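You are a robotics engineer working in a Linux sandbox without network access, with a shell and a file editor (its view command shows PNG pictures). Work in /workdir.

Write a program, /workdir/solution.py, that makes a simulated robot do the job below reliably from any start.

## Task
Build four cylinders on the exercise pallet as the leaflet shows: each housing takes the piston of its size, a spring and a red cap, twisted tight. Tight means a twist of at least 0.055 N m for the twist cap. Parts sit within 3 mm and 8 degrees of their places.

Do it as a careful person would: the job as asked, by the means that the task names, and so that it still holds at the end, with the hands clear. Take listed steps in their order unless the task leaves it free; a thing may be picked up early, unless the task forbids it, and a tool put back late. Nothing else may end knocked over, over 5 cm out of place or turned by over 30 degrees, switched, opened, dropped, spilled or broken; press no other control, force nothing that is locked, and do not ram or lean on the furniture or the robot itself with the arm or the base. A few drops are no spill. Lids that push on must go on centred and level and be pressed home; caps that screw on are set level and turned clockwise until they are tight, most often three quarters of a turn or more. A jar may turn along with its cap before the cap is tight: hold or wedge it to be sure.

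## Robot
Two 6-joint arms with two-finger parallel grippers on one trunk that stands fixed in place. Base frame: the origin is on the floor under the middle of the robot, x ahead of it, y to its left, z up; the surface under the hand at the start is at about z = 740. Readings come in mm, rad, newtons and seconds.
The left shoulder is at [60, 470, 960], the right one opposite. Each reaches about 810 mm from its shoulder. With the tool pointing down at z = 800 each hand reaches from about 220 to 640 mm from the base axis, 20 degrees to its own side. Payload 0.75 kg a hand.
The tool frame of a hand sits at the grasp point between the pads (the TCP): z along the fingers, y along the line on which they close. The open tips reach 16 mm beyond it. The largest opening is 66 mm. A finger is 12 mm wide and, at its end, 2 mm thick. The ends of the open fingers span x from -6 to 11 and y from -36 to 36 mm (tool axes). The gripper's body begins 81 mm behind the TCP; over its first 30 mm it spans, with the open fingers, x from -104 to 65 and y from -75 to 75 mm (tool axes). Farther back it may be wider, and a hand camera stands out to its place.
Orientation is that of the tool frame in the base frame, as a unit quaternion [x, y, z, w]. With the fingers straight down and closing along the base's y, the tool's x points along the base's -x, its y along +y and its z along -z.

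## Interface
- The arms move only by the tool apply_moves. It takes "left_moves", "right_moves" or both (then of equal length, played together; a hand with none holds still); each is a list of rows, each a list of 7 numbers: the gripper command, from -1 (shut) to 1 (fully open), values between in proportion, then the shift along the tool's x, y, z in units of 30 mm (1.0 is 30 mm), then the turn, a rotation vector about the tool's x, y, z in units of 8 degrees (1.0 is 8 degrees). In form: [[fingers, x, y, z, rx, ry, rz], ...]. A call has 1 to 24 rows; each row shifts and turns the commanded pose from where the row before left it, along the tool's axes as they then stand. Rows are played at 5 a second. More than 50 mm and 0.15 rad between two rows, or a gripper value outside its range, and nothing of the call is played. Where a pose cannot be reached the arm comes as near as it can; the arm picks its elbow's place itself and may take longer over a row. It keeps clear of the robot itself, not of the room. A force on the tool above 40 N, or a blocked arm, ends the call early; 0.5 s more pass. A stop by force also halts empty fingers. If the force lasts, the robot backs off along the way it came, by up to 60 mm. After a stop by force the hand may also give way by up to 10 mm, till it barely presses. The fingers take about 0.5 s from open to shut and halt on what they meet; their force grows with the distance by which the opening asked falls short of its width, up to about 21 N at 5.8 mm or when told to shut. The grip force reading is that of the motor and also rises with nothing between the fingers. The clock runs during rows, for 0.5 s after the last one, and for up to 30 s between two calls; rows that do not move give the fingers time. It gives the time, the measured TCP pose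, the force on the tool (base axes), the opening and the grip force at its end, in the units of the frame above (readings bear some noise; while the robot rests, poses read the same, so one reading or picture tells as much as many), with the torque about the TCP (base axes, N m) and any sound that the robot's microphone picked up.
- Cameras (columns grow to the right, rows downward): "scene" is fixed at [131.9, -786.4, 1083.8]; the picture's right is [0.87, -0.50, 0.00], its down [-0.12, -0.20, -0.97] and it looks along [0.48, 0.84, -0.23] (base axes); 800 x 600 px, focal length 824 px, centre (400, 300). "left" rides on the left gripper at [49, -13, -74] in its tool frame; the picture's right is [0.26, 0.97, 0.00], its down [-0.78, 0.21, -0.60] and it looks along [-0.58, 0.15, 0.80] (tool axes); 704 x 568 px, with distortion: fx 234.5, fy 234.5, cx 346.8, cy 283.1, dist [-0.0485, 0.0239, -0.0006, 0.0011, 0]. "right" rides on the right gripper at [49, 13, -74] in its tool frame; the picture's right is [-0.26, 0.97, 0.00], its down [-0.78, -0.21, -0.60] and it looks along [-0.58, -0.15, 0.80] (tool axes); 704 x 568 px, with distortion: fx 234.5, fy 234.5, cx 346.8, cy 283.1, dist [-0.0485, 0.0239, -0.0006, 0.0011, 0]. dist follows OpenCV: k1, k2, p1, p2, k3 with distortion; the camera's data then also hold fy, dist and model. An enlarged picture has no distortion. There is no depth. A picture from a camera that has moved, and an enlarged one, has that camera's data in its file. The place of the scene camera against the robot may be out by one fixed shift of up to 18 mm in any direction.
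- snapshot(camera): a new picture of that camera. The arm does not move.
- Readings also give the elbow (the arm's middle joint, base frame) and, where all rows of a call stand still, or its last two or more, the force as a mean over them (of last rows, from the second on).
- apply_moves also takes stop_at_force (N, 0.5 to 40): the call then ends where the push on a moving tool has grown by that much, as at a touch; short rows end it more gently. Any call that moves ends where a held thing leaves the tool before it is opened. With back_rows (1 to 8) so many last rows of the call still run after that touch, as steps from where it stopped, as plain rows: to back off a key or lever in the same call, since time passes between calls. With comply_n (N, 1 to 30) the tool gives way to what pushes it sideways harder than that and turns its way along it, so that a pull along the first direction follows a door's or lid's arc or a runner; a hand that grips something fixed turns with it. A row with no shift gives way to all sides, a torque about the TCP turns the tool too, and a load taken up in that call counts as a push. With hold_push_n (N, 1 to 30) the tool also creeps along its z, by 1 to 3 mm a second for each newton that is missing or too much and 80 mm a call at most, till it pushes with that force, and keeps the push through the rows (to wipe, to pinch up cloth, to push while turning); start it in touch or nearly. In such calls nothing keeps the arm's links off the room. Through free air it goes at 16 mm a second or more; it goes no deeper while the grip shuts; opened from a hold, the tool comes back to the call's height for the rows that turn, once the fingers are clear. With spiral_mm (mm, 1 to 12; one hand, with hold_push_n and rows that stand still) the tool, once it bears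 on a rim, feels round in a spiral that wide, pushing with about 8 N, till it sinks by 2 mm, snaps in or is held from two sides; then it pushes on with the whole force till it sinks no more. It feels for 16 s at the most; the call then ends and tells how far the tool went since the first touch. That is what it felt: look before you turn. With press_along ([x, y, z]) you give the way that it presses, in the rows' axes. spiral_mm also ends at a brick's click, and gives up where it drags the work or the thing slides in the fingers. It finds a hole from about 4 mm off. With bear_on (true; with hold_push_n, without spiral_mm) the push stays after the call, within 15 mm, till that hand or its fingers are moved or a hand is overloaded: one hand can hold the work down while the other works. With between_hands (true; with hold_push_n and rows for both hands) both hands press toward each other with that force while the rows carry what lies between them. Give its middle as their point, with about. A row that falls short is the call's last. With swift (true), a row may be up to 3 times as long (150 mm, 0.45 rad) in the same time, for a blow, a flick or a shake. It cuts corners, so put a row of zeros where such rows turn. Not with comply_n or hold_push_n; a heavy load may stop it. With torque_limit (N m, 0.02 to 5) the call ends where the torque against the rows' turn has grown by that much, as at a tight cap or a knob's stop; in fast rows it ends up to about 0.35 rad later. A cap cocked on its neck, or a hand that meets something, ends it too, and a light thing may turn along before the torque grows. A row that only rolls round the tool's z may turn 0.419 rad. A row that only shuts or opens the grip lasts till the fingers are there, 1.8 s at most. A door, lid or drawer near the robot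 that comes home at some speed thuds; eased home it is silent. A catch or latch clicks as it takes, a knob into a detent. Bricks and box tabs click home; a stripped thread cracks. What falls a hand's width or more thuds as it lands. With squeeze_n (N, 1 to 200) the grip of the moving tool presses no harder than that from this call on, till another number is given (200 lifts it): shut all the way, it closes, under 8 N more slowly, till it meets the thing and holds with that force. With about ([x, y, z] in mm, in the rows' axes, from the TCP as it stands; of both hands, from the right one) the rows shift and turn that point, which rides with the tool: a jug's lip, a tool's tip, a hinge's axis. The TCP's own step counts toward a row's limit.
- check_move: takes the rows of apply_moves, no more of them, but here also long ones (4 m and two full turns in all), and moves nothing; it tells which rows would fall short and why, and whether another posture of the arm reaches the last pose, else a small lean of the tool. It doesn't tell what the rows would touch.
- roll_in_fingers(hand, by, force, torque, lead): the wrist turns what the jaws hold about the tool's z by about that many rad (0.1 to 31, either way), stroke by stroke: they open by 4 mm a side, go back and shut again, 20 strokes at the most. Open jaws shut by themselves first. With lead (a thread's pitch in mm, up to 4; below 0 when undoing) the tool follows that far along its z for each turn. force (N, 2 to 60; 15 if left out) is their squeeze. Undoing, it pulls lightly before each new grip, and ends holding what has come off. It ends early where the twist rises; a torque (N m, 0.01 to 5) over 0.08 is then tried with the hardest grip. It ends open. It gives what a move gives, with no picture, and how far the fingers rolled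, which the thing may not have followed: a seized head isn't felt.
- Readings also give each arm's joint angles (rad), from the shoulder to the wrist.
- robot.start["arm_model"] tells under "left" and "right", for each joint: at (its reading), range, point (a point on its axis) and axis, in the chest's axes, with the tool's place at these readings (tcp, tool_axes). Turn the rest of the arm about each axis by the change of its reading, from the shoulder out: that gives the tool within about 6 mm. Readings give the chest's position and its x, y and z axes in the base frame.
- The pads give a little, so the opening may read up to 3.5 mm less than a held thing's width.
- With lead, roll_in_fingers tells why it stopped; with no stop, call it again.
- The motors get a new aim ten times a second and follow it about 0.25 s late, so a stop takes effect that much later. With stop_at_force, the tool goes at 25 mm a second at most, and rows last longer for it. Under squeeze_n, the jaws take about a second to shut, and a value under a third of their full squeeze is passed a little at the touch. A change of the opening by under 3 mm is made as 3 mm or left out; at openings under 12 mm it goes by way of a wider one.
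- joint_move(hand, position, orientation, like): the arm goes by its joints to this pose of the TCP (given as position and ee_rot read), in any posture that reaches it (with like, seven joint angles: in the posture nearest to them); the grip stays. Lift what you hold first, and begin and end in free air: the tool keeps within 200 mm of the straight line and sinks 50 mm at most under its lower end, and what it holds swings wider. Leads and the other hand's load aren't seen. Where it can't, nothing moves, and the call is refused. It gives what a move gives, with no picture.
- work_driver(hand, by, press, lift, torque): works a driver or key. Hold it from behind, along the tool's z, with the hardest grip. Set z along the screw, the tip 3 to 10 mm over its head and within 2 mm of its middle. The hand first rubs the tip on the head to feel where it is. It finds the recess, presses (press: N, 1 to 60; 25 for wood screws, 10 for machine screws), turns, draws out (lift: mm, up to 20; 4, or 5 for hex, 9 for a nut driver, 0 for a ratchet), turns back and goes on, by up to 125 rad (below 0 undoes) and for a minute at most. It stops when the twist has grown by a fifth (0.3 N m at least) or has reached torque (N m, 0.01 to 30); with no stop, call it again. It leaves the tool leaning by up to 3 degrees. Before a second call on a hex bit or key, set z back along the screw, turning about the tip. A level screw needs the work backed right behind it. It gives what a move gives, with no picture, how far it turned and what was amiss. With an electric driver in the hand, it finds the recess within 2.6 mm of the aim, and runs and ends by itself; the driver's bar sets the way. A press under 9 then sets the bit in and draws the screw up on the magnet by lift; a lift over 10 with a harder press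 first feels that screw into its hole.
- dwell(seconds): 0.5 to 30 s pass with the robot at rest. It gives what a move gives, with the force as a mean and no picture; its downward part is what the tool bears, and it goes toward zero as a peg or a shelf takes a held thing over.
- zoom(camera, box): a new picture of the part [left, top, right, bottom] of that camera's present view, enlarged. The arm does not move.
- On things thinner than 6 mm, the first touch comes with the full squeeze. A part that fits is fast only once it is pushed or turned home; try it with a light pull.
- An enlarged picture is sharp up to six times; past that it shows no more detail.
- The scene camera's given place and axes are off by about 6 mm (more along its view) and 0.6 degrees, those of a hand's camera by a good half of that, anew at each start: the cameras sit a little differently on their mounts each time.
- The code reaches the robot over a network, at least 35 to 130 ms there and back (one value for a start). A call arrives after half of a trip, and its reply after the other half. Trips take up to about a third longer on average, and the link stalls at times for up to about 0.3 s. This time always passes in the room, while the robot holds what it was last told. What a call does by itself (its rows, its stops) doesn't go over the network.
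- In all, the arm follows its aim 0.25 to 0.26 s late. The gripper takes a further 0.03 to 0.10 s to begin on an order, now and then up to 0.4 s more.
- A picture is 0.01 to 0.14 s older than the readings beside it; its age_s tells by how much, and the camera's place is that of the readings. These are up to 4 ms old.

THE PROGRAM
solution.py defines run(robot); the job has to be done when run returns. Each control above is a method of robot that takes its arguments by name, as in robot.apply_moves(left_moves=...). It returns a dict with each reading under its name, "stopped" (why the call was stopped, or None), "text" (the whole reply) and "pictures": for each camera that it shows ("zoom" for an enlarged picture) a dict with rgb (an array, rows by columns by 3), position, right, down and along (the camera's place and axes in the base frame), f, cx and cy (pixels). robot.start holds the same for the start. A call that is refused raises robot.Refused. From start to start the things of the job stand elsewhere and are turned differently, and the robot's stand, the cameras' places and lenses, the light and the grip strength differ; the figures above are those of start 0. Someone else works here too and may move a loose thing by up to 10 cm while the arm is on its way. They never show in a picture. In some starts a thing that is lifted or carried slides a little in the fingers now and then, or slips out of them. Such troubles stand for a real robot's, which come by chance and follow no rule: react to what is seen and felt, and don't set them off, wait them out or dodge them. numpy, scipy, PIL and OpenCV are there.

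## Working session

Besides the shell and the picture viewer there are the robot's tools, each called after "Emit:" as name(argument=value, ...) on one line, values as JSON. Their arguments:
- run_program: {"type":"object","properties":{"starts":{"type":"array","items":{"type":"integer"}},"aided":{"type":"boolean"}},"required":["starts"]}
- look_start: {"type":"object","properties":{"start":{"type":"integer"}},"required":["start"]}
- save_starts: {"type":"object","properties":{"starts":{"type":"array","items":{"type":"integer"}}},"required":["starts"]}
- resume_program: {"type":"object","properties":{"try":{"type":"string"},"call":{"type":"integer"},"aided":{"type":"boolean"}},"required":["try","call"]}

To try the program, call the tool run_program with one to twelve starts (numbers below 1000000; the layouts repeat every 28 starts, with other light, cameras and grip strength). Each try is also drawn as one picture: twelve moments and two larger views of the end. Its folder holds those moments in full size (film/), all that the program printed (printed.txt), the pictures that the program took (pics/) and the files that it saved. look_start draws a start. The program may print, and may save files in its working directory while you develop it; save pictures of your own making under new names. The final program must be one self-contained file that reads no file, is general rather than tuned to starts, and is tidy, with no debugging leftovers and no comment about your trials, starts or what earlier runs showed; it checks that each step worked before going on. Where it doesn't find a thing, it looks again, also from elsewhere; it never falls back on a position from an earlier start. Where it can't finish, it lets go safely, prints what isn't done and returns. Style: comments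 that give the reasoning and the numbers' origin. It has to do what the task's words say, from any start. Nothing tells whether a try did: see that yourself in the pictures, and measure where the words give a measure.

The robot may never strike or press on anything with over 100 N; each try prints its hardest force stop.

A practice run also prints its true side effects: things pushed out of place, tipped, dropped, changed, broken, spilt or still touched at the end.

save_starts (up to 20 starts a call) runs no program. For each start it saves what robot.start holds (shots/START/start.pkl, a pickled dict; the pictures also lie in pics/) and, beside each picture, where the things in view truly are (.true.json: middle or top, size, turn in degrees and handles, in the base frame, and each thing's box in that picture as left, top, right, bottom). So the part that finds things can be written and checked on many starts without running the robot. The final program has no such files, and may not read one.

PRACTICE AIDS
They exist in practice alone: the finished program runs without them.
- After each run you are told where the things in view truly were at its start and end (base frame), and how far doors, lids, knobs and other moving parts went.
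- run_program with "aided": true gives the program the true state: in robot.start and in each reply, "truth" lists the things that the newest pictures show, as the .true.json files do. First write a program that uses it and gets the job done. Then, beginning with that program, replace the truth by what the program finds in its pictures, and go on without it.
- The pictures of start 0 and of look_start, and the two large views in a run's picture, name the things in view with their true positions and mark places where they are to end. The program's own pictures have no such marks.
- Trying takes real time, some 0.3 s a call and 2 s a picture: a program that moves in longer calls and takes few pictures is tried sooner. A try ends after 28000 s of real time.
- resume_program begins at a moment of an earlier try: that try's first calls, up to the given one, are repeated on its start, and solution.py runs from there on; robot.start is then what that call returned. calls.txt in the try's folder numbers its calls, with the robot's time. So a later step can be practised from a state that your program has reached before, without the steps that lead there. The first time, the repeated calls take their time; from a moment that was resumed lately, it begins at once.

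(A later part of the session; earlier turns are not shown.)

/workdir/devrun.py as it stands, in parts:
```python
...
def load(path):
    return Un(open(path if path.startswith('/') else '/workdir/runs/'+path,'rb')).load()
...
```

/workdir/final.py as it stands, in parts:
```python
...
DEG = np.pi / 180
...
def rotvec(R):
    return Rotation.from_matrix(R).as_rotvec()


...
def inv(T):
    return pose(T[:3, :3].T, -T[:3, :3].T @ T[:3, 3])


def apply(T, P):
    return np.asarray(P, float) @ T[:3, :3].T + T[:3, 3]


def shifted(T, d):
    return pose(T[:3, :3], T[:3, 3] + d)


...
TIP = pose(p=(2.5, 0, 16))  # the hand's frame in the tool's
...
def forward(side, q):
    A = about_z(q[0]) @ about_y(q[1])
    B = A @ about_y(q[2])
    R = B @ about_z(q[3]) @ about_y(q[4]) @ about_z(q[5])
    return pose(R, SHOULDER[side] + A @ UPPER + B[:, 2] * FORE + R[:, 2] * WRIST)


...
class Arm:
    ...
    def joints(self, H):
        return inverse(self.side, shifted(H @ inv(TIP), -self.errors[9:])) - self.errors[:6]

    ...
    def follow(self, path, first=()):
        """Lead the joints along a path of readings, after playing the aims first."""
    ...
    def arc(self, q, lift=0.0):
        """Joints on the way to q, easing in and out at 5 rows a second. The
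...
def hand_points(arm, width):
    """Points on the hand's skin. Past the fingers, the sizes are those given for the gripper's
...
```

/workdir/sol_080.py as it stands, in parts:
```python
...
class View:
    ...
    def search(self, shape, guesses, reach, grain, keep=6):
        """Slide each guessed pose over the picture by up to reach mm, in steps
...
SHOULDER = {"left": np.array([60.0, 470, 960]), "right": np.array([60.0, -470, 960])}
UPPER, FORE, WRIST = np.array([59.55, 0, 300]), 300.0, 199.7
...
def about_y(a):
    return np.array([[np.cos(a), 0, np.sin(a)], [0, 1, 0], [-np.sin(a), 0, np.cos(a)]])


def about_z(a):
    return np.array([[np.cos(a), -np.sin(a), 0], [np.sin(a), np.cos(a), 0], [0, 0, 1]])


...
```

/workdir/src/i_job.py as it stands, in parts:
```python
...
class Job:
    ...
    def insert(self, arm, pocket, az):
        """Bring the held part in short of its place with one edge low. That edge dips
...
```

```bash
cd /workdir && ls runs/082_start462 | head -30 && grep -n -B12 -A3 "fell short" runs/082_start462/log.txt | cut -c1-220 | head -120; sed -n 60,72p runs/082_start462/calls.txt | cut -c1-400
```

```text
calls.txt
ck_0_far_left.pkl
film
film.png
log.txt
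pics
printed.txt
solution.py
x0037_scan.jpg
x0037_scan.npz
x0038_rec.jpg
x0038_rec.npz
x0039_rec.jpg
x0039_rec.npz
x0042_watch.jpg
x0042_watch.npz
x0044_watch.jpg
x0044_watch.npz
x0047_watch.jpg
x0047_watch.npz
x0052_held.jpg
x0052_held.npz
x0060_scan.jpg
x0060_scan.npz
x0061_rec.jpg
x0061_rec.npz
x0062_rec.jpg
x0062_rec.npz
x0063_rec.jpg
x0063_rec.npz
30-#52   held 0.66 slid [0.7 0.5 0.6] swung 2.76 pitch 158.70 w 39.00 y 1.38
31-#55   set down -0.21 tilt 97.55
32-#57   travel left [372.5  54.  901.9] lift 0 rows 22 q [-0.9  0.5  1.4  0.1  1.2  0. ]
33-#61   recognise silver housing 0.63 [357.6  34.6 763.6] tilt 88.73 low 743.49 out True
34-#62   recognise silver housing 0.66 [438.3 101.6 750. ] tilt 86.42 low 729.26 out True
35-#63   recognise silver housing 0.27 [439.9 -33.  743.6] tilt 95.02 low 722.54 out False
36-#64   recognise black spring 0.21 [354.4  49.8 760.2] tilt 86.41 low 752.73 out True
37-#64  grasp left cost 4.99 lean 46.92 pitch 45.00 way [ 0.5 -0.4 -1. ] span 40 open 56
38-#64   travel left [387.1  68.4 799.9] lift 0 rows 20 q [-0.6  0.8  1.3 -0.8  1.3 -0.7]
39-#66   watch silver housing 0.77 moved [ 2.   2.2 -0.4] tilt 90.45 low 739.48
40-#66  grasp left cost 3.35 lean 45.00 pitch 45.00 way [ 0.3 -0.2 -1. ] span 40 open 56
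41-#66   travel left [326.3  10.8 799.1] lift 0.15 rows 40 q [-1.3  1.   0.9  0.8  1.6  1. ]
42:#68 MISHAP the arm fell short
43-#71   travel left [439.4 117.  901.9] lift 0 rows 23 q [-0.8  0.5  1.4  0.1  1.2  0. ]
44-#74   recognise silver housing 0.47 [437.5 103.3 751.6] tilt 98.69 low 729.95 out True
45-#74   GONE silver housing [433.4 101.4 760. ]
46-#74   travel left [369.   50.  901.9] lift 0 rows 5 q [-1.   0.5  1.3  0.1  1.2  0. ]
47-#77   recognise silver housing 0.64 [358.1  33.8 760.4] tilt 90.43 low 740.42 out True
48-#78   recognise silver housing 0.67 [438.4 102.2 750.8] tilt 85.60 low 729.94 out True
49-#79   recognise silver housing 0.49 [461.5  66.9 791.7] tilt 176.65 low 778.10 out False
50-#80   recognise silver housing 0.51 [450.    6.1 805.4] tilt 134.88 low 782.42 out False
51-#81   recognise silver housing 0.58 [424.1  22.  764.3] tilt 113.48 low 740.99 out False
52-#81  grasp left cost 5.89 lean 46.92 pitch 45.00 way [ 0.5 -0.4 -1. ] span 40 open 56
53-#81   travel left [387.4  68.1 799.9] lift 0 rows 20 q [-0.6  0.8  1.3 -0.8  1.3 -0.7]
54-#83   watch silver housing 0.77 moved [ 2.5  2.1 -0.2] tilt 90.40 low 739.75
55-#83  grasp left cost 8.35 lean 45.00 pitch 45.00 way [ 0.3 -0.2 -1. ] span 40 open 56
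56-#83   travel left [326.8  10.7 799.3] lift 0.15 rows 40 q [-1.3  1.   0.9  0.8  1.6  1. ]
57:#85 MISHAP the arm fell short
58-#88   travel left [439.4 117.  901.9] lift 0 rows 23 q [-0.8  0.5  1.4  0.1  1.2  0. ]
59-#91   recognise silver housing 0.57 [436.5 104.8 758.2] tilt 99.10 low 736.43 out True
60-#92   recognise silver housing 0.54 [423.1   8.9 777.2] tilt 98.66 low 755.58 out True
--
67-#100   watch silver housing 0.29 moved [ 8.4 11.8  8.1] tilt 112.21 low 746.71
68-#100 MISHAP the silver housing is not where it was
69-#102   travel left [441.6 120.5 901.9] lift 0 rows 29 q [-0.8  0.5  1.4  0.1  1.1  0. ]
70-#106   recognise silver housing 0.58 [430.9  33.1 736.3] tilt 97.57 low 714.83 out False
71-#106   travel left [369.5  49.9 901.9] lift 0 rows 5 q [-1.   0.5  1.3  0.1  1.2  0. ]
72-#109   recognise silver housing 0.63 [358.2  34.  760.4] tilt 90.17 low 740.46 out True
73-#110   recognise silver housing 0.67 [437.9 102.3 751. ] tilt 85.38 low 730.04 out True
74-#110  grasp left cost 4.99 lean 46.92 pitch 45.00 way [ 0.5 -0.4 -1. ] span 40 open 56
75-#110   travel left [387.3  68.4 799.9] lift 0 rows 20 q [-0.6  0.8  1.3 -0.8  1.3 -0.7]
76-#112   watch silver housing 0.77 moved [ 2.   1.9 -0.2] tilt 90.45 low 739.67
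77-#112  grasp left cost 13.35 lean 45.00 pitch 45.00 way [ 0.3 -0.2 -1. ] span 40 open 56
78-#112   travel left [326.4  10.8 799.2] lift 0.15 rows 40 q [-1.3  1.   0.9  0.8  1.6  1. ]
79:#114 MISHAP the arm fell short
80-#117   travel left [441.6 120.5 901.9] lift 0 rows 23 q [-0.8  0.5  1.4  0.1  1.1  0. ]
81-#120   recognise silver housing 0.58 [436.5 104.8 758.8] tilt 99.33 low 736.99 out True
82-#121   recognise silver housing 0.54 [423.9   6.5 776.4] tilt 97.67 low 754.94 out False
60 117.5 s snapshot
61 117.7 s zoom
62 119.3 s zoom
63 120.8 s zoom
64 122.5 s zoom
65 128.2 s apply_moves
66 128.2 s zoom
67 134.2 s apply_moves
68 139.4 s apply_moves
69 140.7 s apply_moves
70 143.1 s apply_moves
71 143.8 s joint_move
72 149.2 s apply_moves
```

```bash
cd /workdir && cat devrun.py; cat dv.py; grep -c "fell short" runs/07[0-9]*/log.txt runs/08*/log.txt 2>/dev/null | grep -v ":0"
```

```text
# dev harness
import sys; sys.path.insert(0,'/workdir/src')
import pickle,os,glob,json,time,traceback
import a_base
from i_job import *
import c_parts
TIMES=[]
SHAPES={**{k.name:k.shape for k in KINDS},**{k.name+' bulk':k.bulk for k in KINDS},'pallet':PALLET,'blue end':ROD_ENDS[BLUE],'brass end':ROD_ENDS[BRASS]}
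a_base.NAMES.update({id(S):n for n,S in SHAPES.items()})
KIND={k.name:k for k in KINDS}
def loadview(path):
    d=np.load(path); covers,items,extra=pickle.loads(d['rest'].tobytes())
    v=View(dict(rgb=cv2.imdecode(d['png'],1),f=float(d['f']),cx=d['centre'][0]+.5,cy=d['centre'][1]+.5),d['camera'],d['table'])
    v.covers=[(SHAPES[n] if isinstance(n,str) else Fingers(n),T) for n,T in covers]
    return v,items,extra
class Counted:
    def __init__(s,robot,n=0): s.__dict__.update(r=robot,n=n,start=robot.start,Refused=robot.Refused)
    def __getattr__(s,name):
        if name.startswith('__'): raise AttributeError(name)
        def f(**k):
            if s.n>LIMIT[0]: raise Stop()
            s.n+=1; t=time.time(); r=getattr(s.r,name)(**k); rows=len(k.get('left_moves',k.get('right_moves',[])))
            TIMES.append((name,rows,time.time()-t,len(r.get('pictures',{}))))
            if r.get('stopped'): note('STOPPED',r['stopped'])
            if 'truth' in r and name=='zoom': TRUTH[0]=r['truth']
            if r.get('sound'): note('SOUND',r['sound'])
            return r
        return f
    def __getstate__(s): return {'n':s.n}
    def __setstate__(s,d): s.__dict__.update(d)
TRUTH=[None]
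_note=a_base.note
def true_line(near):
    T=TRUTH[0]
    if T is None: return ''
    things=T['things'] if isinstance(T,dict) else T
    D={t['name'].split()[-1]:t for t in things if norm(np.array(t['centre'][:2])-near[:2])<30}
    s=' '.join(f"{k}{np.array(t['centre'][:2],int)} t{t['tilt']} z{np.array(t['foot_top_z'],int)}" for k,t in D.items() if k in('cap','housing'))
    return s+(' yaw %d REL %d'%(D['housing']['yaw'],(D['cap']['yaw']-D['housing']['yaw'])%360) if 'cap' in D and 'housing' in D else '')
_look=Arm.look
def look(arm,point=None,half=None):
    v=_look(arm,point,half)
    if point is not None and TRUTH[0] is not None and 800<point[2]<830:
        s=true_line(np.array(point))
        if 'REL' in s: note('      TRUE',s)
    return v
Arm.look=look
class Stop(BaseException): pass
class Pk(pickle.Pickler):
    def persistent_id(s,o): return o.name if isinstance(o,Kind) else None
class Un(pickle.Unpickler):
    def find_class(s,m,n): return super().find_class('i_job' if n=='Part' else m,n)
    def persistent_load(s,n): return [k for k in KINDS if k.name==n][0]
STOP=[None]; LIMIT=[10**6]; BUDGET=[170]; T0=time.time()
def checkpoint(job,name):
    rb=job.arms[0].robot
    for a in job.arms: a.reply={k:v for k,v in a.reply.items() if k!='pictures'}
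    with open(f"ck_{name.replace(' ','_')}.pkl",'wb') as f: Pk(f).dump(job)
    note('=====',name,'t',int(job.arm.reply['time_s']),'real',int(time.time()-T0))
    LIMIT[0]=rb.n+BUDGET[0]
    if STOP[0] and name.startswith(STOP[0]): raise Stop()
Job.checkpoint=checkpoint
def load(path):
    return Un(open(path if path.startswith('/') else '/workdir/runs/'+path,'rb')).load()
def start_no(): return int(os.getcwd().split('start')[-1].split('_')[0])
def main(robot,resume=None,stop=None,work=None):
    STOP[0]=stop
    if resume:
        job=load(resume); rb=job.arms[0].robot; rb.__dict__.update(r=robot,start=robot.start,Refused=robot.Refused)
    else:
        rb=Counted(robot); job=Job(rb)
    a_base.ROBOT[0]=rb
    try:
        (work or Job.work)(job); job.leave(); job.report(); print('DONE')
    except Stop: print('stop')
    except Exception:
        e=traceback.format_exc(); note(e); print(e[-200:])
    for n in {t[0] for t in TIMES}: note(n,len([t for t in TIMES if t[0]==n]),'rows',sum(t[1] for t in TIMES if t[0]==n),'time',sum(t[2] for t in TIMES if t[0]==n))
    note('cpu',time.process_time())
    print('calls',rb.n,'real',int(time.time()-T0))
# ---- chaos: drop the held part somewhere on its way, to practise the recovery
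CHAOS={'p':0,'left':0,'kinds':None,'rng':None}
_play=Arm.play
def play(arm,aims,**o):
    C=CHAOS
    if arm.held and C['left']>0 and len(aims)>6 and (C['kinds'] is None or arm.held.kind.name.split()[-1] in C['kinds']) and C['rng'].random()<C['p']:
        C['left']-=1; k=int(C['rng'].integers(4,len(aims)))
        _play(arm,aims[:k],**o); op=arm.opening
        note('CHAOS drop',arm.held.kind.name,arm.load.middle)
        arm.opening=min(66,arm.span+10); _play(arm,[arm.aim]*3); arm.opening=op; _play(arm,[arm.aim]*4)
        arm.reply['stopped']='chaos: the held thing left the tool'
        raise Mishap(arm.reply['stopped'])
    return _play(arm,aims,**o)
Arm.play=play
def chaos(p,left,kinds=None,seed=0):
    CHAOS.update(p=p,left=left,kinds=kinds,rng=np.random.default_rng(start_no()+seed)); BUDGET[0]=300
from devrun import *
from montage import montage
def overlay(v,S,T,size=560,mask=False,label=''):
    s,T2=v.refine(S,T,(2,)); P,uv,n,miss,w=v.last
    c=(uv.min(0)+uv.max(0))/2; h=max(np.ptp(uv,axis=0).max()*.62,50); k=size/(2*h)
    M=np.array([[k,0,size/2-k*c[0]],[0,k,size/2-k*c[1]]])
    rgb=(255*(v.rgb/255.)**.7).astype(np.uint8)
    if mask and S.colour: rgb=np.where(v.beside(S.colour)[...,None]>0,rgb,rgb//2+np.array([0,50,60],np.uint8))
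    im=cv2.warpAffine(rgb[:,:,::-1].copy(),M,(size,size),flags=cv2.INTER_CUBIC)
    for u,ww in zip(uv,w): cv2.circle(im,tuple(np.round(M@[*u,1]).astype(int)),2,(0,int(255*ww),int(255*(1-ww))),-1)
    cv2.putText(im,'%s %.2f n%d'%(label,s,len(w)),(5,18),0,.55,(255,255,255),2)
    return im
runs/072_start356/log.txt:1
runs/072_start361/log.txt:1
runs/072_start362/log.txt:1
runs/079_start406/log.txt:1
runs/082_start462/log.txt:3
runs/082_start471/log.txt:1
```

```bash
cd /workdir && cat > solution.py <<'EOF'
def run(robot):
    print(robot.start["text"][:1800])
    print({k:v for k,v in robot.start.items() if k.startswith('left')})
EOF
grep -B2 "fell short" runs/072_start356/log.txt runs/072_start361/log.txt runs/072_start362/log.txt runs/079_start406/log.txt runs/082_start471/log.txt | cut -c1-200
```

```text
runs/072_start356/log.txt-#590   twist left lean 30.00 rows 10 daz 8.93 F [-8.1  5.   1.1] [ 7.1 15.9  7.2]
runs/072_start356/log.txt-#593 LAG left 74.02 0.13
runs/072_start356/log.txt:#593 MISHAP the arm fell short
--
runs/072_start361/log.txt-#224   watch blue piston 0.00 moved [17.2 16.6  7. ] tilt 5.66 low 753.82
runs/072_start361/log.txt-#224 MISHAP the blue piston is not where it was
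runs/072_start361/log.txt:#225 MISHAP the arm fell short
--
runs/072_start362/log.txt-#643   twist right lean 35.00 rows 10 daz 8.76 F [-5.6 -8.2  0.9] [3.3]
runs/072_start362/log.txt-#646 LAG right 81.10 0.16
runs/072_start362/log.txt:#646 MISHAP the arm fell short
--
runs/079_start406/log.txt-#311   travel left [643.6 429.7 905.2] lift 0 rows 15 q [-0.1  0.8  0.9  0.1  1.4 -0. ]
runs/079_start406/log.txt-#312 LAG left 46.67 0.07
runs/079_start406/log.txt:#312 MISHAP the arm fell short
--
runs/082_start471/log.txt-#180   travel right [312.2  15.  784.7] lift 0 rows 30 q [ 1.2  0.6  1.7 -0.7  0.5 -1.9]
runs/082_start471/log.txt-#183   watch brass piston 0.62 moved [-2.7  2.6  2. ] tilt 99.51 low 742.07
runs/082_start471/log.txt:#184 MISHAP the arm fell short
```

Emit:
resume_program(try="082_start462", call=68)

```text
start 462: the program ran to its end; ended at 139 s after 0 calls; force stops 0; side effects: none; picture: runs/083_start462/film.png
truly, at the start (base frame, mm): narrow housing middle [454.0, 283.0, 758.0], turned -128.0 degrees; narrow piston middle [479.0, 352.0, 760.0], turned -155.0 degrees; piston spring middle [536.0, -167.0, 756.0], turned 127.0 degrees; wide housing middle [481.0, 410.0, 760.0], turned -139.0 degrees; wide piston middle [699.0, 332.0, 747.0], turned -109.0 degrees; piston spring middle [656.0, -375.0, 756.0], turned 88.0 degrees; wide housing middle [558.0, 407.0, 760.0], turned -28.0 degrees; wide piston middle [611.0, 212.0, 760.0], turned -62.0 degrees; piston spring middle [492.0, -227.0, 756.0], turned 18.0 degrees; wide housing middle [606.0, 307.0, 760.0], turned 104.0 degrees; wide piston middle [641.0, 422.0, 760.0], turned -168.0 degrees; piston spring middle [462.0, -308.0, 756.0], turned -162.0 degrees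; twist cap middle [606.0, -144.0, 762.0], turned -90.0 degrees; twist cap middle [606.0, -213.0, 762.0], turned -65.0 degrees; twist cap middle [606.0, -283.0, 762.0], turned -40.0 degrees; twist cap middle [606.0, -352.0, 762.0], turned -15.0 degrees
truly, at the end (base frame, mm): narrow housing middle [352.0, 39.0, 760.0], turned 127.0 degrees; narrow piston middle [498.0, 297.0, 760.0], turned -156.0 degrees; piston spring middle [536.0, -167.0, 756.0], turned 127.0 degrees; wide housing middle [481.0, 410.0, 760.0], turned -139.0 degrees; wide piston middle [699.0, 332.0, 747.0], turned -109.0 degrees; piston spring middle [656.0, -375.0, 756.0], turned 88.0 degrees; wide housing middle [558.0, 407.0, 760.0], turned -28.0 degrees; wide piston middle [611.0, 212.0, 760.0], turned -62.0 degrees; piston spring middle [492.0, -227.0, 756.0], turned 18.0 degrees; wide housing middle [606.0, 307.0, 760.0], turned 104.0 degrees; wide piston middle [641.0, 422.0, 760.0], turned -168.0 degrees; piston spring middle [462.0, -308.0, 756.0], turned -162.0 degrees; twist cap middle [606.0, -144.0, 762.0], turned -90.0 degrees; twist cap middle [606.0, -213.0, 762.0], turned -65.0 degrees; twist cap middle [606.0, -283.0, 762.0], turned -40.0 degrees; twist cap middle [606.0, -352.0, 762.0], turned -15.0 degrees
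time_s: 139.4
left_position: [319.2, 0.2, 838.7]
left_ee_rot: [0.863, 0.286, 0.403, -0.105]
left_force: [-1.9, 9.6, 1.2]
left_ft_torque: [-0.08, 0.12, -0.04]
left_width: 56.9
left_gripper_force: 0.1
left_joint angles: [1.335, 1.007, 0.0, 0.908, -0.796, 1.588, -1.028]
left_elbow: [126.1, 192.1, 1070.1]
left hand out of reach, approached as far as the arm can: row 23 (row 23: the arm would meet the robot's body; short by 3.0 mm and 0.0 rad)
right_position: [323.4, -325.6, 922.8]
right_ee_rot: [0.021, 1.0, 0.023, -0.002]
right_force: [0.7, -0.1, -0.1]
right_ft_torque: [-0.01, 0.03, 0.01]
right_width: 65.9
right_gripper_force: 0.0
right_joint angles: [0.473, -0.089, 0.0, 2.154, 0.049, 1.063, 0.49]
right_elbow: [88.9, -455.0, 1264.1]
left joints allow a turn about the tool's z of: [0.0, -4.014]
chest position: [-0.1, -0.2, 960.1]
chest axes: [[1.0, 0.0, 0.0], [0.0, 1.0, 0.0], [0.0, 0.0, 1.0]]
{'left_position': [319.2, 0.2, 838.7], 'left_ee_rot': [0.863, 0.286, 0.403, -0.105], 'left_force': [-1.9, 9.6, 1.2], 'left_ft_torque': [-0.08, 0.12, -0.04], 'left_width': 56.9, 'left_gripper_force': 0.1, 'left_joint angles': [1.335, 1.007, 0.0, 0.908, -0.796, 1.588, -1.028], 'left_elbow': [126.1, 192.1, 1070.1], 'left hand out of reach, approached as far as the arm can': "row 23 (row 23: the arm would meet the robot's body; short by 3.0 mm and 0.0 rad)", "left joints allow a turn about the tool's z of": [0.0, -4.014]}
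```

```bash
cd /workdir && cat > e84.py <<'EOF'
from devrun import *
import re
def probe(robot):
    out=[]
    for side,s in (('left',1),('right',-1)):
        arm=Arm(robot,side)
        if side=='right':  # out of the way first
            pass
        for q1,q2,q3,q4 in itertools.product((0.4,0.7,0.85,1.0,1.15),(0.6,0.9,1.3,1.7),(0.0,0.8,-0.8),(0.6,1.5)):
            if side=='right' and (q3!=0 or q4!=1.5): continue
            qs=[np.array([-s*a,q1,q2,s*q3,q4,0.0]) for a in np.linspace(0.75,1.67,24)]
            poses=[arm.aim]+[forward(side,q) for q in qs]
            rows=[]
            for A,B in zip(poses,poses[1:]):
                st=inv(A)@B
                rows.append([1.0]+[float(x) for x in (*st[:3,3]/30,*rotvec(st[:3,:3])/(8*DEG))])
            try: t=robot.check_move(**{side+'_moves':rows})['text']
            except robot.Refused as e: t='REF '+str(e)
            out.append((side,qs,t))
    pickle.dump(out,open('probe.pkl','wb'))
    for o in out[:3]: print(o[2][:500])
def main(robot):
    a,b=Arm(robot,'left'),Arm(robot,'right')
    for arm in (b,a): arm.follow(arm.arc(arm.joints(shifted(arm.home,[0,0,100])),0))
    class R:
        start={**arm.reply,'pictures':robot.start['pictures']}; Refused=robot.Refused; check_move=staticmethod(robot.check_move)
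    probe(R)
EOF
cat > solution.py <<'EOF'
import sys; sys.path.insert(0,'/workdir')
import e84
def run(robot): e84.main(robot)
EOF
python3 -c "import e84"
```

```text
(no output)
```

Emit:
run_program(starts=[462])

```text
start 462: the program ran to its end; ended at 12 s after 142 calls; force stops 0; side effects: none; picture: runs/084_start462/film.png
truly, at the start (base frame, mm): narrow housing middle [454.0, 283.0, 758.0], turned -128.0 degrees; narrow piston middle [479.0, 352.0, 760.0], turned -155.0 degrees; piston spring middle [536.0, -167.0, 756.0], turned 127.0 degrees; wide housing middle [481.0, 410.0, 760.0], turned -139.0 degrees; wide piston middle [699.0, 332.0, 747.0], turned -109.0 degrees; piston spring middle [656.0, -375.0, 756.0], turned 88.0 degrees; wide housing middle [558.0, 407.0, 760.0], turned -28.0 degrees; wide piston middle [611.0, 212.0, 760.0], turned -62.0 degrees; piston spring middle [492.0, -227.0, 756.0], turned 18.0 degrees; wide housing middle [606.0, 307.0, 760.0], turned 104.0 degrees; wide piston middle [641.0, 422.0, 760.0], turned -168.0 degrees; piston spring middle [462.0, -308.0, 756.0], turned -162.0 degrees; twist cap middle [606.0, -144.0, 762.0], turned -90.0 degrees; twist cap middle [606.0, -213.0, 762.0], turned -65.0 degrees; twist cap middle [606.0, -283.0, 762.0], turned -40.0 degrees; twist cap middle [606.0, -352.0, 762.0], turned -15.0 degrees
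truly, at the end (base frame, mm): narrow housing middle [454.0, 283.0, 758.0], turned -128.0 degrees; narrow piston middle [479.0, 352.0, 760.0], turned -155.0 degrees; piston spring middle [536.0, -167.0, 756.0], turned 127.0 degrees; wide housing middle [481.0, 410.0, 760.0], turned -139.0 degrees; wide piston middle [699.0, 332.0, 747.0], turned -109.0 degrees; piston spring middle [656.0, -375.0, 756.0], turned 88.0 degrees; wide housing middle [558.0, 407.0, 760.0], turned -28.0 degrees; piston spring middle [492.0, -227.0, 756.0], turned 18.0 degrees; wide housing middle [606.0, 307.0, 760.0], turned 104.0 degrees; wide piston middle [641.0, 422.0, 760.0], turned -168.0 degrees; piston spring middle [462.0, -308.0, 756.0], turned -162.0 degrees; twist cap middle [606.0, -144.0, 762.0], turned -90.0 degrees; twist cap middle [606.0, -213.0, 762.0], turned -65.0 degrees; twist cap middle [606.0, -283.0, 762.0], turned -40.0 degrees; twist cap middle [606.0, -352.0, 762.0], turned -15.0 degrees; hose plug middle [498.0, -422.0, 746.0], turned -90.0 degrees
every row is in reach
every row is in reach
every row is in reach
```

```bash
cd /workdir && cp sol_080.py solution.py && cat > t116.py <<'EOF'
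from devrun import *
import re
np.set_printoptions(precision=2,suppress=True,linewidth=200)
out=pickle.load(open('runs/084_start462/probe.pkl','rb'))
def pts(side,q):
    A=about_z(q[0])@about_y(q[1]); B=A@about_y(q[2])
    e=SHOULDER[side]+A@UPPER; w=e+B[:,2]*FORE
    return e,w,forward(side,q)[:3,3]
seen=0
for side,qs,t in out:
    if 'every row' in t: continue
    m=re.search(r'row (\d+)',t)
    k=int(m.group(1))-1 if m else -1
    e,w,p=pts(side,qs[k])
    if seen<2: print(t[:300]); seen+=1
    print(side[0],qs[k][:5],'e',e.round(),'w',w.round(),'p',p.round(),'body' if 'body' in t[:150] else t[:60])
EOF
python3 t116.py | cut -c1-150 | head -130
```

```text
left hand would fall short: row 13, 14, 15, 16, 17, 18, 19, 20, 21, 22, 23, 24 (row 13: the arm would meet the robot's body; short by 4.0 mm and 0.017
l [-1.23  0.7   1.3   0.    1.5 ] e [ 140.  245. 1151.] w [ 231.  -12. 1026.] p [208.  54. 839.] body
left hand would fall short: row 12, 13, 14, 15, 16, 17, 18, 19, 20, 21, 22, 23, 24 (row 12: the arm would meet the robot's body; short by 21.0 mm and 
l [-1.19  0.7   1.7   0.    0.6 ] e [ 149.  248. 1151.] w [224.  60. 930.] p [235.  34. 732.] body
l [-1.07  0.7   1.7   0.    1.5 ] e [ 175.  261. 1151.] w [272.  83. 930.] p [206. 203. 785.] body
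l [-1.27  0.7   1.7   0.8   0.6 ] e [ 131.  242. 1151.] w [191.  48. 930.] p [284.  21. 755.] body
l [-1.35  0.7   1.7   0.8   1.5 ] e [ 112.  237. 1151.] w [157.  39. 930.] p [276. 161. 826.] body
l [-1.11  0.7   1.7  -0.8   0.6 ] e [ 166.  256. 1151.] w [256.  75. 930.] p [208.  -9. 755.] body
l [-0.87  0.7   1.7  -0.8   1.5 ] e [ 214.  287. 1151.] w [345. 133. 930.] p [176. 111. 826.] left hand would fall short: row 4, 5, 6, 7, 8, 9, 10, 11
l [-1.27  0.85  1.3   0.    0.6 ] e [ 138.  217. 1113.] w [213. -23. 949.] p [235. -95. 764.] body
l [-1.19  0.85  1.3   0.    1.5 ] e [ 158.  224. 1113.] w [252.  -9. 949.] p [216.  81. 775.] body
l [-1.35  0.85  1.3   0.8   0.6 ] e [ 118.  212. 1113.] w [173. -33. 949.] p [ 273. -108.  793.] body
l [-1.39  0.85  1.3   0.8   1.5 ] e [ 108.  210. 1113.] w [153. -37. 949.] p [282.  51. 825.] body
l [-1.23  0.85  1.3  -0.8   0.6 ] e [ 148.  221. 1113.] w [232. -16. 949.] p [ 188. -133.  793.] body
l [-1.03  0.85  1.3  -0.8   1.5 ] e [ 196.  243. 1113.] w [326.  28. 949.] p [170.   9. 825.] body
l [-1.15  0.85  1.7   0.    0.6 ] e [ 168.  228. 1113.] w [236.  76. 864.] p [236.  77. 665.] body
l [-0.99  0.85  1.7   0.    1.5 ] e [ 205.  249. 1113.] w [297. 109. 864.] p [211. 240. 741.] body
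l [-1.27  0.85  1.7   0.8   0.6 ] e [ 138.  217. 1113.] w [188.  57. 864.] p [273.  56. 684.] body
l [-1.31  0.85  1.7   0.8   1.5 ] e [ 128.  214. 1113.] w [171.  53. 864.] p [282. 193. 775.] body
l [-1.11  0.85  1.7  -0.8   0.6 ] e [ 178.  233. 1113.] w [252.  83. 864.] p [192.  23. 684.] body
l [-0.79  0.85  1.7  -0.8   1.5 ] e [ 246.  282. 1113.] w [364. 163. 864.] p [187. 139. 775.] left hand would fall short: row 2, 3, 4, 5, 6, 7, 8, 9, 
l [-1.35  1.    0.9   0.    0.6 ] e [ 122.  192. 1072.] w [185. -85. 975.] p [ 211. -201.  815.] body
l [-1.27  1.    0.9   0.    1.5 ] e [ 144.  198. 1072.] w [228. -73. 975.] p [213. -24. 782.] body
l [-1.47  1.    0.9   0.8   0.6 ] e [  89.  187. 1072.] w [117. -96. 975.] p [ 211. -217.  847.] body
l [-1.51  1.    0.9   0.8   1.5 ] e [  77.  186. 1072.] w [ 95. -97. 975.] p [235. -57. 839.] body
l [-1.31  1.    0.9  -0.8   0.6 ] e [ 133.  195. 1072.] w [207. -79. 975.] p [ 162. -226.  847.] body
l [-1.15  1.    0.9  -0.8   1.5 ] e [ 176.  210. 1072.] w [292. -49. 975.] p [149. -79. 839.] body
l [-1.23  1.    1.3   0.    0.6 ] e [ 155.  202. 1072.] w [230.  -9. 872.] p [246. -54. 678.] body
l [-1.15  1.    1.3   0.    1.5 ] e [ 176.  210. 1072.] w [268.   6. 872.] p [218. 118. 714.] body
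l [-1.35  1.    1.3   0.8   0.6 ] e [ 122.  192. 1072.] w [171. -26. 872.] p [266. -77. 704.] body
l [-1.35  1.    1.3   0.8   1.5 ] e [ 122.  192. 1072.] w [171. -26. 872.] p [293.  85. 759.] body
l [-1.19  1.    1.3  -0.8   0.6 ] e [ 166.  206. 1072.] w [249.  -2. 872.] p [200. -97. 704.] body
l [-0.95  1.    1.3  -0.8   1.5 ] e [ 226.  238. 1072.] w [356.  57. 872.] p [192.  40. 759.] body
l [-1.23  1.    1.7   0.    0.6 ] e [ 155.  202. 1072.] w [198.  81. 801.] p [187. 111. 604.] body
l [-1.03  1.    1.7   0.    1.5 ] e [ 207.  226. 1072.] w [273. 116. 801.] p [183. 265. 703.] body
l [-1.23  1.    1.7   0.8   0.6 ] e [ 155.  202. 1072.] w [198.  81. 801.] p [274. 108. 618.] body
l [-1.23  1.    1.7   0.8   1.5 ] e [ 155.  202. 1072.] w [198.  81. 801.] p [293. 241. 729.] body
l [-1.23  1.    1.7  -0.8   0.6 ] e [ 155.  202. 1072.] w [198.  81. 801.] p [122.  54. 618.] body
l [-0.83  1.    1.7  -0.8   1.5 ] e [ 252.  260. 1072.] w [339. 165. 801.] p [153. 157. 729.] left hand would fall short: row 3, 4, 5, 6, 7, 8, 9, 10,
l [-1.39  1.15  0.6   0.    0.6 ] e [ 114.  177. 1028.] w [ 167. -114.  975.] p [ 192. -253.  834.] body
l [-1.27  1.15  0.6   0.    1.5 ] e [ 148.  185. 1028.] w [236. -97. 975.] p [229. -76. 776.] body
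l [-1.51  1.15  0.6   0.8   1.5 ] e [  78.  172. 1028.] w [  96. -122.  975.] p [ 238. -103.  836.] body
l [-1.63  1.15  0.6  -0.8   0.6 ] e [  42.  172. 1028.] w [  25. -122.  975.] p [ -65. -265.  868.] body
l [-1.19  1.15  0.6  -0.8   1.5 ] e [ 171.  193. 1028.] w [281. -81. 975.] p [ 144. -124.  836.] body
l [-1.27  1.15  0.9   0.    0.6 ] e [ 148.  185. 1028.] w [227. -69. 890.] p [ 255. -159.  714.] body
l [-1.23  1.15  0.9   0.    1.5 ] e [ 160.  189. 1028.] w [249. -62. 890.] p [222.  13. 707.] body
l [-1.35  1.15  0.9   0.8   0.6 ] e [ 125.  179. 1028.] w [184. -81. 890.] p [ 287. -170.  744.] body
l [-1.43  1.15  0.9   0.8   1.5 ] e [ 102.  175. 1028.] w [139. -89. 890.] p [273. -18. 760.] body
l [-1.23  1.15  0.9  -0.8   0.6 ] e [ 160.  189. 1028.] w [249. -62. 890.] p [ 209. -193.  744.] body
l [-1.03  1.15  0.9  -0.8   1.5 ] e [ 213.  214. 1028.] w [351. -14. 890.] p [202. -43. 760.] body
l [-1.23  1.15  1.3   0.    0.6 ] e [ 160.  189. 1028.] w [224.   9. 797.] p [230.  -9. 598.] body
l [-1.23  1.15  1.3   0.    1.5 ] e [ 160.  189. 1028.] w [224.   9. 797.] p [175. 145. 659.] body
l [-1.23  1.15  1.3   0.8   0.6 ] e [ 160.  189. 1028.] w [224.   9. 797.] p [315.  -6. 620.] body
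l [-1.23  1.15  1.3   0.8   1.5 ] e [ 160.  189. 1028.] w [224.   9. 797.] p [326. 149. 698.] body
l [-1.27  1.15  1.3  -0.8   0.6 ] e [ 148.  185. 1028.] w [205.   2. 797.] p [141. -64. 620.] body
l [-0.99  1.15  1.3  -0.8   1.5 ] e [ 224.  221. 1028.] w [329.  61. 797.] p [155.  64. 698.] body
l [-1.15  1.15  1.7   0.    0.6 ] e [ 182.  198. 1028.] w [217. 119. 741.] p [192. 174. 551.] body
l [-1.15  1.15  1.7   0.    1.5 ] e [ 182.  198. 1028.] w [217. 119. 741.] p [141. 290. 670.] body
l [-1.15  1.15  1.7   0.8   0.6 ] e [ 182.  198. 1028.] w [217. 119. 741.] p [279. 178. 560.] body
l [-1.15  1.15  1.7   0.8   1.5 ] e [ 182.  198. 1028.] w [217. 119. 741.] p [295. 295. 687.] body
l [-1.19  1.15  1.7  -0.8   0.6 ] e [ 171.  193. 1028.] w [203. 113. 741.] p [117. 109. 560.] body
l [-0.91  1.15  1.7  -0.8   1.5 ] e [ 243.  235. 1028.] w [296. 167. 741.] p [104. 181. 687.] body
r [ 1.23  0.7   1.3  -0.    1.5 ] e [ 140. -245. 1151.] w [ 231.   12. 1026.] p [208. -54. 839.] body
r [ 1.07  0.7   1.7  -0.    1.5 ] e [ 175. -261. 1151.] w [272. -83. 930.] p [ 206. -203.  785.] body
r [ 1.19  0.85  1.3  -0.    1.5 ] e [ 158. -224. 1113.] w [252.   9. 949.] p [216. -81. 775.] body
r [ 1.03  0.85  1.7  -0.    1.5 ] e [ 196. -243. 1113.] w [ 282. -100.  864.] p [ 201. -235.  741.] body
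r [ 1.27  1.    0.9  -0.    1.5 ] e [ 144. -198. 1072.] w [228.  73. 975.] p [213.  24. 782.] body
r [ 1.15  1.    1.3  -0.    1.5 ] e [ 176. -210. 1072.] w [268.  -6. 872.] p [ 218. -118.  714.] body
r [ 1.03  1.    1.7  -0.    1.5 ] e [ 207. -226. 1072.] w [ 273. -116.  801.] p [ 183. -265.  703.] body
r [ 1.27  1.15  0.6  -0.    1.5 ] e [ 148. -185. 1028.] w [236.  97. 975.] p [229.  76. 776.] body
r [ 1.23  1.15  0.9  -0.    1.5 ] e [ 160. -189. 1028.] w [249.  62. 890.] p [222. -13. 707.] body
r [ 1.23  1.15  1.3  -0.    1.5 ] e [ 160. -189. 1028.] w [224.  -9. 797.] p [ 175. -145.  659.] body
r [ 1.15  1.15  1.7  -0.    1.5 ] e [ 182. -198. 1028.] w [ 217. -119.  741.] p [ 141. -290.  670.] body
```

```bash
cd /workdir && cat > t117.py <<'EOF'
from devrun import *
import re
np.set_printoptions(precision=2,suppress=True,linewidth=200)
out=pickle.load(open('runs/084_start462/probe.pkl','rb'))
class A: side='left'
a=A()
def info(q,w=66):
    H=forward('left',q)@TIP
    P=apply(H,hand_points(a,w)); i=P[:,0].argmin()
    A_=about_z(q[0])@about_y(q[1]); B=A_@about_y(q[2])
    e=SHOULDER['left']+A_@UPPER; wr=e+B[:,2]*FORE
    return f"{q} minx {P[i].round()} local {hand_points(a,w)[i].round()} w {wr.round()}"
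for side,qs,t in out:
    if side!='left' or 'every row' in t or 'body' not in t[:260]: continue
    m=re.search(r'\(row (\d+): the arm would meet the robot.s body; short by ([\d.]+)',t)
    if not m: continue
    k=int(m.group(1))-1
    if forward('left',qs[k])[2,3]>725: print(info(qs[k]),m.group(2))
print(info(np.array([-1.335,1.007,.908,.796,1.588,1.028])))
EOF
python3 t117.py | cut -c1-170; grep -n "travel" runs/082_start462/log.txt | sed -n 8,12p
```

```text
[-1.23  0.7   1.3   0.    1.5   0.  ] minx [134.  29. 923.] local [ 28. -78. -94.] w [ 231.  -12. 1026.] 4.0
[-1.19  0.7   1.7   0.    0.6   0.  ] minx [145.  48. 838.] local [  28.  -78. -127.] w [224.  60. 930.] 21.0
[-1.07  0.7   1.7   0.    1.5   0.  ] minx [153. 138. 863.] local [ 28. -78. -94.] w [272.  83. 930.] 13.0
[-1.27  0.7   1.7   0.8   0.6   0.  ] minx [135.  33. 942.] local [ -35.  -35. -250.] w [191.  48. 930.] 4.0
[-1.35  0.7   1.7   0.8   1.5   0.  ] minx [104.  57. 957.] local [  35.  -35. -250.] w [157.  39. 930.] 16.0
[-1.11  0.7   1.7  -0.8   0.6   0.  ] minx [156.  20. 825.] local [ 59. -31. -77.] w [256.  75. 930.] 4.0
[-0.87  0.7   1.7  -0.8   1.5   0.  ] minx [152.  84. 839.] local [  5. -35.   0.] w [345. 133. 930.] 16.0
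[-1.27  0.85  1.3   0.    0.6   0.  ] minx [140. -51. 855.] local [  28.  -78. -127.] w [213. -23. 949.] 25.0
[-1.19  0.85  1.3   0.    1.5   0.  ] minx [147.  42. 858.] local [ 28. -78. -94.] w [252.  -9. 949.] 14.0
[-1.35  0.85  1.3   0.8   0.6   0.  ] minx [116. -41. 960.] local [ -35.  -35. -250.] w [173. -33. 949.] 19.0
[-1.39  0.85  1.3   0.8   1.5   0.  ] minx [100. -11. 968.] local [  35.  -35. -250.] w [153. -37. 949.] 9.0
[-1.23  0.85  1.3  -0.8   0.6   0.  ] minx [135. -82. 849.] local [ 59. -31. -77.] w [232. -16. 949.] 22.0
[-1.03  0.85  1.3  -0.8   1.5   0.  ] minx [140. -11. 840.] local [  5. -35.   0.] w [326.  28. 949.] 10.0
[-0.99  0.85  1.7   0.    1.5   0.  ] minx [169. 162. 813.] local [ 28. -78. -94.] w [297. 109. 864.] 3.0
[-1.31  0.85  1.7   0.8   1.5   0.  ] minx [120.  64. 896.] local [  35.  -35. -250.] w [171.  53. 864.] 12.0
[-0.79  0.85  1.7  -0.8   1.5   0.  ] minx [167. 108. 788.] local [  5. -35.   0.] w [364. 163. 864.] 9.0
[-1.35  1.    0.9   0.    0.6   0.  ] minx [ 115. -130.  886.] local [  28.  -78. -127.] w [185. -85. 975.] 24.0
[-1.27  1.    0.9   0.    1.5   0.  ] minx [136. -38. 865.] local [ 28. -78. -94.] w [228. -73. 975.] 22.0
[-1.47  1.    0.9   0.8   0.6   0.  ] minx [ 59. -94. 985.] local [ -35.  -35. -250.] w [117. -96. 975.] 15.0
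[-1.51  1.    0.9   0.8   1.5   0.  ] minx [ 45. -62. 985.] local [  35.  -35. -250.] w [ 95. -97. 975.] 17.0
[-1.31  1.    0.9  -0.8   0.6   0.  ] minx [ 109. -184.  939.] local [ 28. -78. -94.] w [207. -79. 975.] 4.0
[-1.15  1.    0.9  -0.8   1.5   0.  ] minx [115. -92. 854.] local [  5. -35.   0.] w [292. -49. 975.] 24.0
[-1.35  1.    1.3   0.8   1.5   0.  ] minx [118.  -5. 896.] local [  35.  -35. -250.] w [171. -26. 872.] 6.0
[-0.95  1.    1.3  -0.8   1.5   0.  ] minx [165.  16. 773.] local [  5. -35.   0.] w [356.  57. 872.] 10.0
[-1.23  1.    1.7   0.8   1.5   0.  ] minx [147.  84. 835.] local [  35.  -35. -250.] w [198.  81. 801.] 10.0
[-0.83  1.    1.7  -0.8   1.5   0.  ] minx [132. 126. 740.] local [  5. -35.   0.] w [339. 165. 801.] 10.0
[-1.39  1.15  0.6   0.    0.6   0.  ] minx [  97. -169.  891.] local [  28.  -78. -127.] w [ 167. -114.  975.] 24.0
[-1.27  1.15  0.6   0.    1.5   0.  ] minx [148. -78. 857.] local [ 28. -78. -94.] w [236. -97. 975.] 12.0
[-1.51  1.15  0.6   0.8   1.5   0.  ] minx [ 47. -85. 979.] local [  35.  -35. -250.] w [  96. -122.  975.] 13.0
[-1.63  1.15  0.6  -0.8   0.6   0.  ] minx [-101. -195.  951.] local [ 28. -78. -94.] w [  25. -122.  975.] 27.0
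[-1.19  1.15  0.6  -0.8   1.5   0.  ] minx [ 109. -134.  850.] local [  5. -35.   0.] w [281. -81. 975.] 29.0
[-1.35  1.15  0.9   0.8   0.6   0.  ] minx [126. -88. 901.] local [ -35.  -35. -250.] w [184. -81. 890.] 4.0
[-1.43  1.15  0.9   0.8   1.5   0.  ] minx [ 87. -59. 905.] local [  35.  -35. -250.] w [139. -89. 890.] 24.0
[-1.23  1.15  0.9  -0.8   0.6   0.  ] minx [ 154. -137.  793.] local [ 59. -31. -77.] w [249. -62. 890.] 12.0
[-1.03  1.15  0.9  -0.8   1.5   0.  ] minx [171. -62. 775.] local [  5. -35.   0.] w [351. -14. 890.] 4.0
[-1.33  1.01  0.91  0.8   1.59  1.03] minx [134. -81. 965.] local [ -35.  -35. -250.] w [193. -82. 969.]
43:#71   travel left [439.4 117.  901.9] lift 0 rows 23 q [-0.8  0.5  1.4  0.1  1.2  0. ]
46:#74   travel left [369.   50.  901.9] lift 0 rows 5 q [-1.   0.5  1.3  0.1  1.2  0. ]
53:#81   travel left [387.4  68.1 799.9] lift 0 rows 20 q [-0.6  0.8  1.3 -0.8  1.3 -0.7]
56:#83   travel left [326.8  10.7 799.3] lift 0.15 rows 40 q [-1.3  1.   0.9  0.8  1.6  1. ]
58:#88   travel left [439.4 117.  901.9] lift 0 rows 23 q [-0.8  0.5  1.4  0.1  1.2  0. ]
```

```bash
cd /workdir && cat e81.py; grep -h "twist\|re-read\|GAIN" runs/081_start413/log.txt | cut -c1-200 | head -30; echo; for r in 451 448; do grep -n "twist\|=====\ 3\|GAIN" runs/082_start$r/log.txt | cut -c1-150; done
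```

```text
from devrun import *
_twist=Arm.twist
def twist(arm,p):
    v=[_twist(arm,p)]; F=[arm.reply[arm.side+'_force'][2]]
    for n in (1,1,1,4,4):
        arm.play([arm.aim]*n); v.append(_twist(arm,p)); F.append(arm.reply[arm.side+'_force'][2])
    for _ in range(2):
        arm.read(arm.robot.dwell(seconds=1)); v.append(_twist(arm,p))
    note('   READS',np.array(v)*100,np.array(F)); TXT.append(arm.reply['text'])
    if len(TXT)==1: note(TXT[0][:900])
    return v[0]
TXT=[]
Arm.twist=twist
BUDGET[0]=400
#595   twist right lean 35.00 rows 6 daz 0 F [ 3.3  2.7 21.7] [4.7]
#611   twist right lean 35.00 rows 6 daz 0 F [ 1.   2.2 22.3] [ 4.7 13.5]
#626   twist right lean 35.00 rows 6 daz 0 F [ 2.4  2.9 22.7] [ 4.7 13.5 12.5]
#628  GAIN 7.74 3
#666   twist right lean 20.00 rows 6 daz 0 F [ 1.2  2.1 20.3] [-1.7]
#682   twist right lean 20.00 rows 6 daz 0 F [ 1.1  2.4 21.8] [-1.7 13.7]
#697   twist right lean 20.00 rows 6 daz 0 F [-1.  -2.5 21.9] [-1.7 13.7  8.7]
#699  GAIN 10.42 3

397:#496 ===== 3 far left t 786 real 1141
435:#545   twist left lean 30.00 rows 6 daz 0 F [ 5.1 -5.3 24.5] [4.2]
439:#554   twist left lean 30.00 rows 6 daz 0 F [ 0.4 -1.9 27.4] [ 4.2 17.9]
443:#562   twist left lean 30.00 rows 6 daz 0 F [ 0.7 -1.5 27.2] [ 4.2 17.9 21.8]
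444:#564  GAIN 13.69 3
446:#565 ===== 3 far right t 903 real 1295
471:#596   twist right lean 45.00 rows 6 daz 0 F [ 2.4  1.4 24.3] [15.2]
475:#605   twist right lean 45.00 rows 6 daz 0 F [ 3.7  3.6 23.2] [15.2 14.6]
482:#617   twist right lean 45.00 rows 6 daz 0 F [ 3.5  2.8 23.4] [15.2 14.6 18.9]
487:#627   twist right lean 45.00 rows 6 daz 0 F [ 3.   1.9 22.9] [15.2 14.6 18.9 12.6]
491:#636   twist right lean 45.00 rows 6 daz 0 F [ 4.2  3.2 25.4] [15.2 14.6 18.9 12.6 14. ]
495:#645   twist right lean 45.00 rows 6 daz 0 F [ 4.5  1.8 21.6] [15.2 14.6 18.9 12.6 14.  17.3]
496:#648  GAIN 2.71 6
498:#649 ===== 3 near left t 1050 real 1484
529:#686   twist right lean 35.00 rows 6 daz 0 F [ 5.   5.9 25. ] [0.3]
533:#695   twist right lean 35.00 rows 6 daz 0 F [ 2.9  4.6 24.4] [ 0.3 13.8]
537:#703   twist right lean 35.00 rows 6 daz 0 F [ 3.   3.6 25.5] [ 0.3 13.8 15.2]
538:#705  GAIN 13.50 3
540:#706 ===== 3 near right t 1135 real 1596
566:#738   twist right lean 20.00 rows 6 daz 0 F [ 5.3  5.8 23.7] [0.]
570:#747   twist right lean 20.00 rows 6 daz 0 F [ 1.2  1.3 26.3] [ 0.  15.5]
574:#755   twist right lean 20.00 rows 6 daz 0 F [ 2.6  1.7 26.8] [ 0.  15.5 16.9]
575:#757  GAIN 15.46 3
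383:#466 ===== 3 far left t 700 real 1006
422:#520   twist left lean 30.00 rows 6 daz 0 F [ 3.6 -3.8 25.7] [12.7]
426:#529   twist left lean 30.00 rows 6 daz 0 F [ 3.9 -3.4 24.6] [12.7 12.4]
430:#538   twist left lean 30.00 rows 6 daz 0 F [-0.2 -0.9 25.3] [12.7 12.4 17.4]
434:#547   twist left lean 30.00 rows 6 daz 0 F [ 1.4 -2.1 27.5] [12.7 12.4 17.4 15.2]
439:#557   twist left lean 30.00 rows 6 daz 0 F [-5.   3.1 25.5] [12.7 12.4 17.4 15.2 15. ]
443:#566   twist left lean 30.00 rows 6 daz 0 F [ 0.9 -1.8 26.1] [12.7 12.4 17.4 15.2 15.  19.9]
444:#568  GAIN 5.00 6
446:#569 ===== 3 far right t 875 real 1229
473:#602   twist right lean 45.00 rows 6 daz 0 F [ 5.   3.2 23.3] [4.6]
477:#611   twist right lean 45.00 rows 6 daz 0 F [ 4.2  1.6 23.9] [ 4.6 18.7]
482:#620   twist right lean 45.00 rows 6 daz 0 F [ 3.1  0.  24.2] [ 4.6 18.7 19.8]
483:#622  GAIN 14.16 3
485:#623 ===== 3 near left t 960 real 1329
511:#655   twist right lean 35.00 rows 6 daz 0 F [ 2.6  4.3 24.6] [7.6]
515:#664   twist right lean 35.00 rows 6 daz 0 F [ 3.   3.5 23.4] [ 7.6 14.5]
519:#672   twist right lean 35.00 rows 6 daz 0 F [ 3.6  3.9 24.8] [ 7.6 14.5 13.6]
520:#674  GAIN 6.01 3
522:#675 ===== 3 near right t 1034 real 1422
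547:#706   twist right lean 20.00 rows 6 daz 0 F [ 5.3  7.3 21.2] [5.6]
551:#715   twist right lean 20.00 rows 6 daz 0 F [ 2.6  1.7 25.1] [ 5.6 20.8]
555:#723   twist right lean 20.00 rows 6 daz 0 F [ 2.   1.  25.1] [ 5.6 20.8 15.4]
556:#725  GAIN 9.85 3grep: warning: stray \ before white space
grep: warning: stray \ before white space
```

```bash
cd /workdir && grep -h "READS" runs/081_start413/log.txt | cut -c1-200; python3 - <<'EOF'
import glob,re,numpy as np,collections
D=collections.defaultdict(list)
for f in glob.glob('/workdir/runs/07[5-9]_*/log.txt')+glob.glob('/workdir/runs/082_*/log.txt'):
    pocket=None; last=None
    for l in open(f):
        m=re.search(r'===== 3 (\w+ \w+)',l)
        if m: pocket=m.group(1)
        m=re.search(r'twist (\w+) lean ([\d.]+) rows 6 .*\] \[(.*)\]',l)
        if m: last=(m.group(1),float(m.group(2)),[float(x) for x in m.group(3).split()])
        if 'GAIN' in l and last: D[pocket,last[0]].append((last[2],f.split('/')[-2])); last=None
for k,v in D.items():
    a=np.array([x[0][0] for x in v]); b=np.array([x[0][1] for x in v]); c=np.concatenate([x[0][2:] for x in v])
    print(k,len(v),'first %.1f %.1f'%(a.mean(),a.std()),np.sort(a)[-4:],'second %.1f %.1f'%(b.mean(),b.std()),'later %.1f %.1f'%(c.mean(),c.std()),np.sort(c)[:4])
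EOF
```

```text
#595    READS [4.7 3.8 0.4 2.4 1.4 0.9 0.2 0.5] [23.9 23.1 23.  23.7 23.5 22.3]
#611    READS [13.5  5.6  6.5  4.4  4.5 -0.3  1.  -0.4] [22.9 21.8 23.4 24.4 23.5 23.2]
#626    READS [12.5  4.3  2.3  6.8  3.4  4.1  4.4 -0.3] [22.9 22.8 22.2 22.5 21.6 21.5]
#666    READS [-1.7 -1.9 -1.8  0.1 -0.9  0.2  1.1  1.1] [22.  20.5 19.8 19.7 20.2 20.3]
#682    READS [13.7  0.3  0.3 -0.9 -0.1  1.  -1.1  3.6] [22.8 21.8 22.6 22.3 21.8 23.2]
#697    READS [ 8.7  0.8  2.  -2.6 -3.9 -1.2  1.1 -5.7] [22.2 22.7 22.3 22.9 21.9 22.4]
('far left', 'left') 22 first 2.5 3.3 [ 5.4  5.8  7.4 12.7] second 14.6 3.6 later 16.2 4.3 [ 6.   7.3  7.7 11.6]
('far right', 'right') 21 first 5.3 3.6 [ 7.   7.5 11.7 15.2] second 16.1 3.4 later 16.2 3.3 [ 8.6 11.3 11.6 12.6]
('near left', 'right') 21 first 3.0 3.5 [7.3 7.6 8.6 9.4] second 14.7 3.8 later 14.1 3.0 [ 6.8  9.5 10.9 10.9]
('near right', 'right') 22 first 2.5 3.0 [6.3 7.3 7.4 7.5] second 17.9 4.5 later 17.4 3.8 [ 9.  11.3 11.8 13.2]
('far right', 'left') 1 first 0.2 0.0 [0.2] second 13.0 0.0 later 14.5 0.0 [14.5]
('near left', 'left') 1 first 0.0 0.0 [0.] second 16.5 0.0 later 21.9 0.0 [21.9]
```

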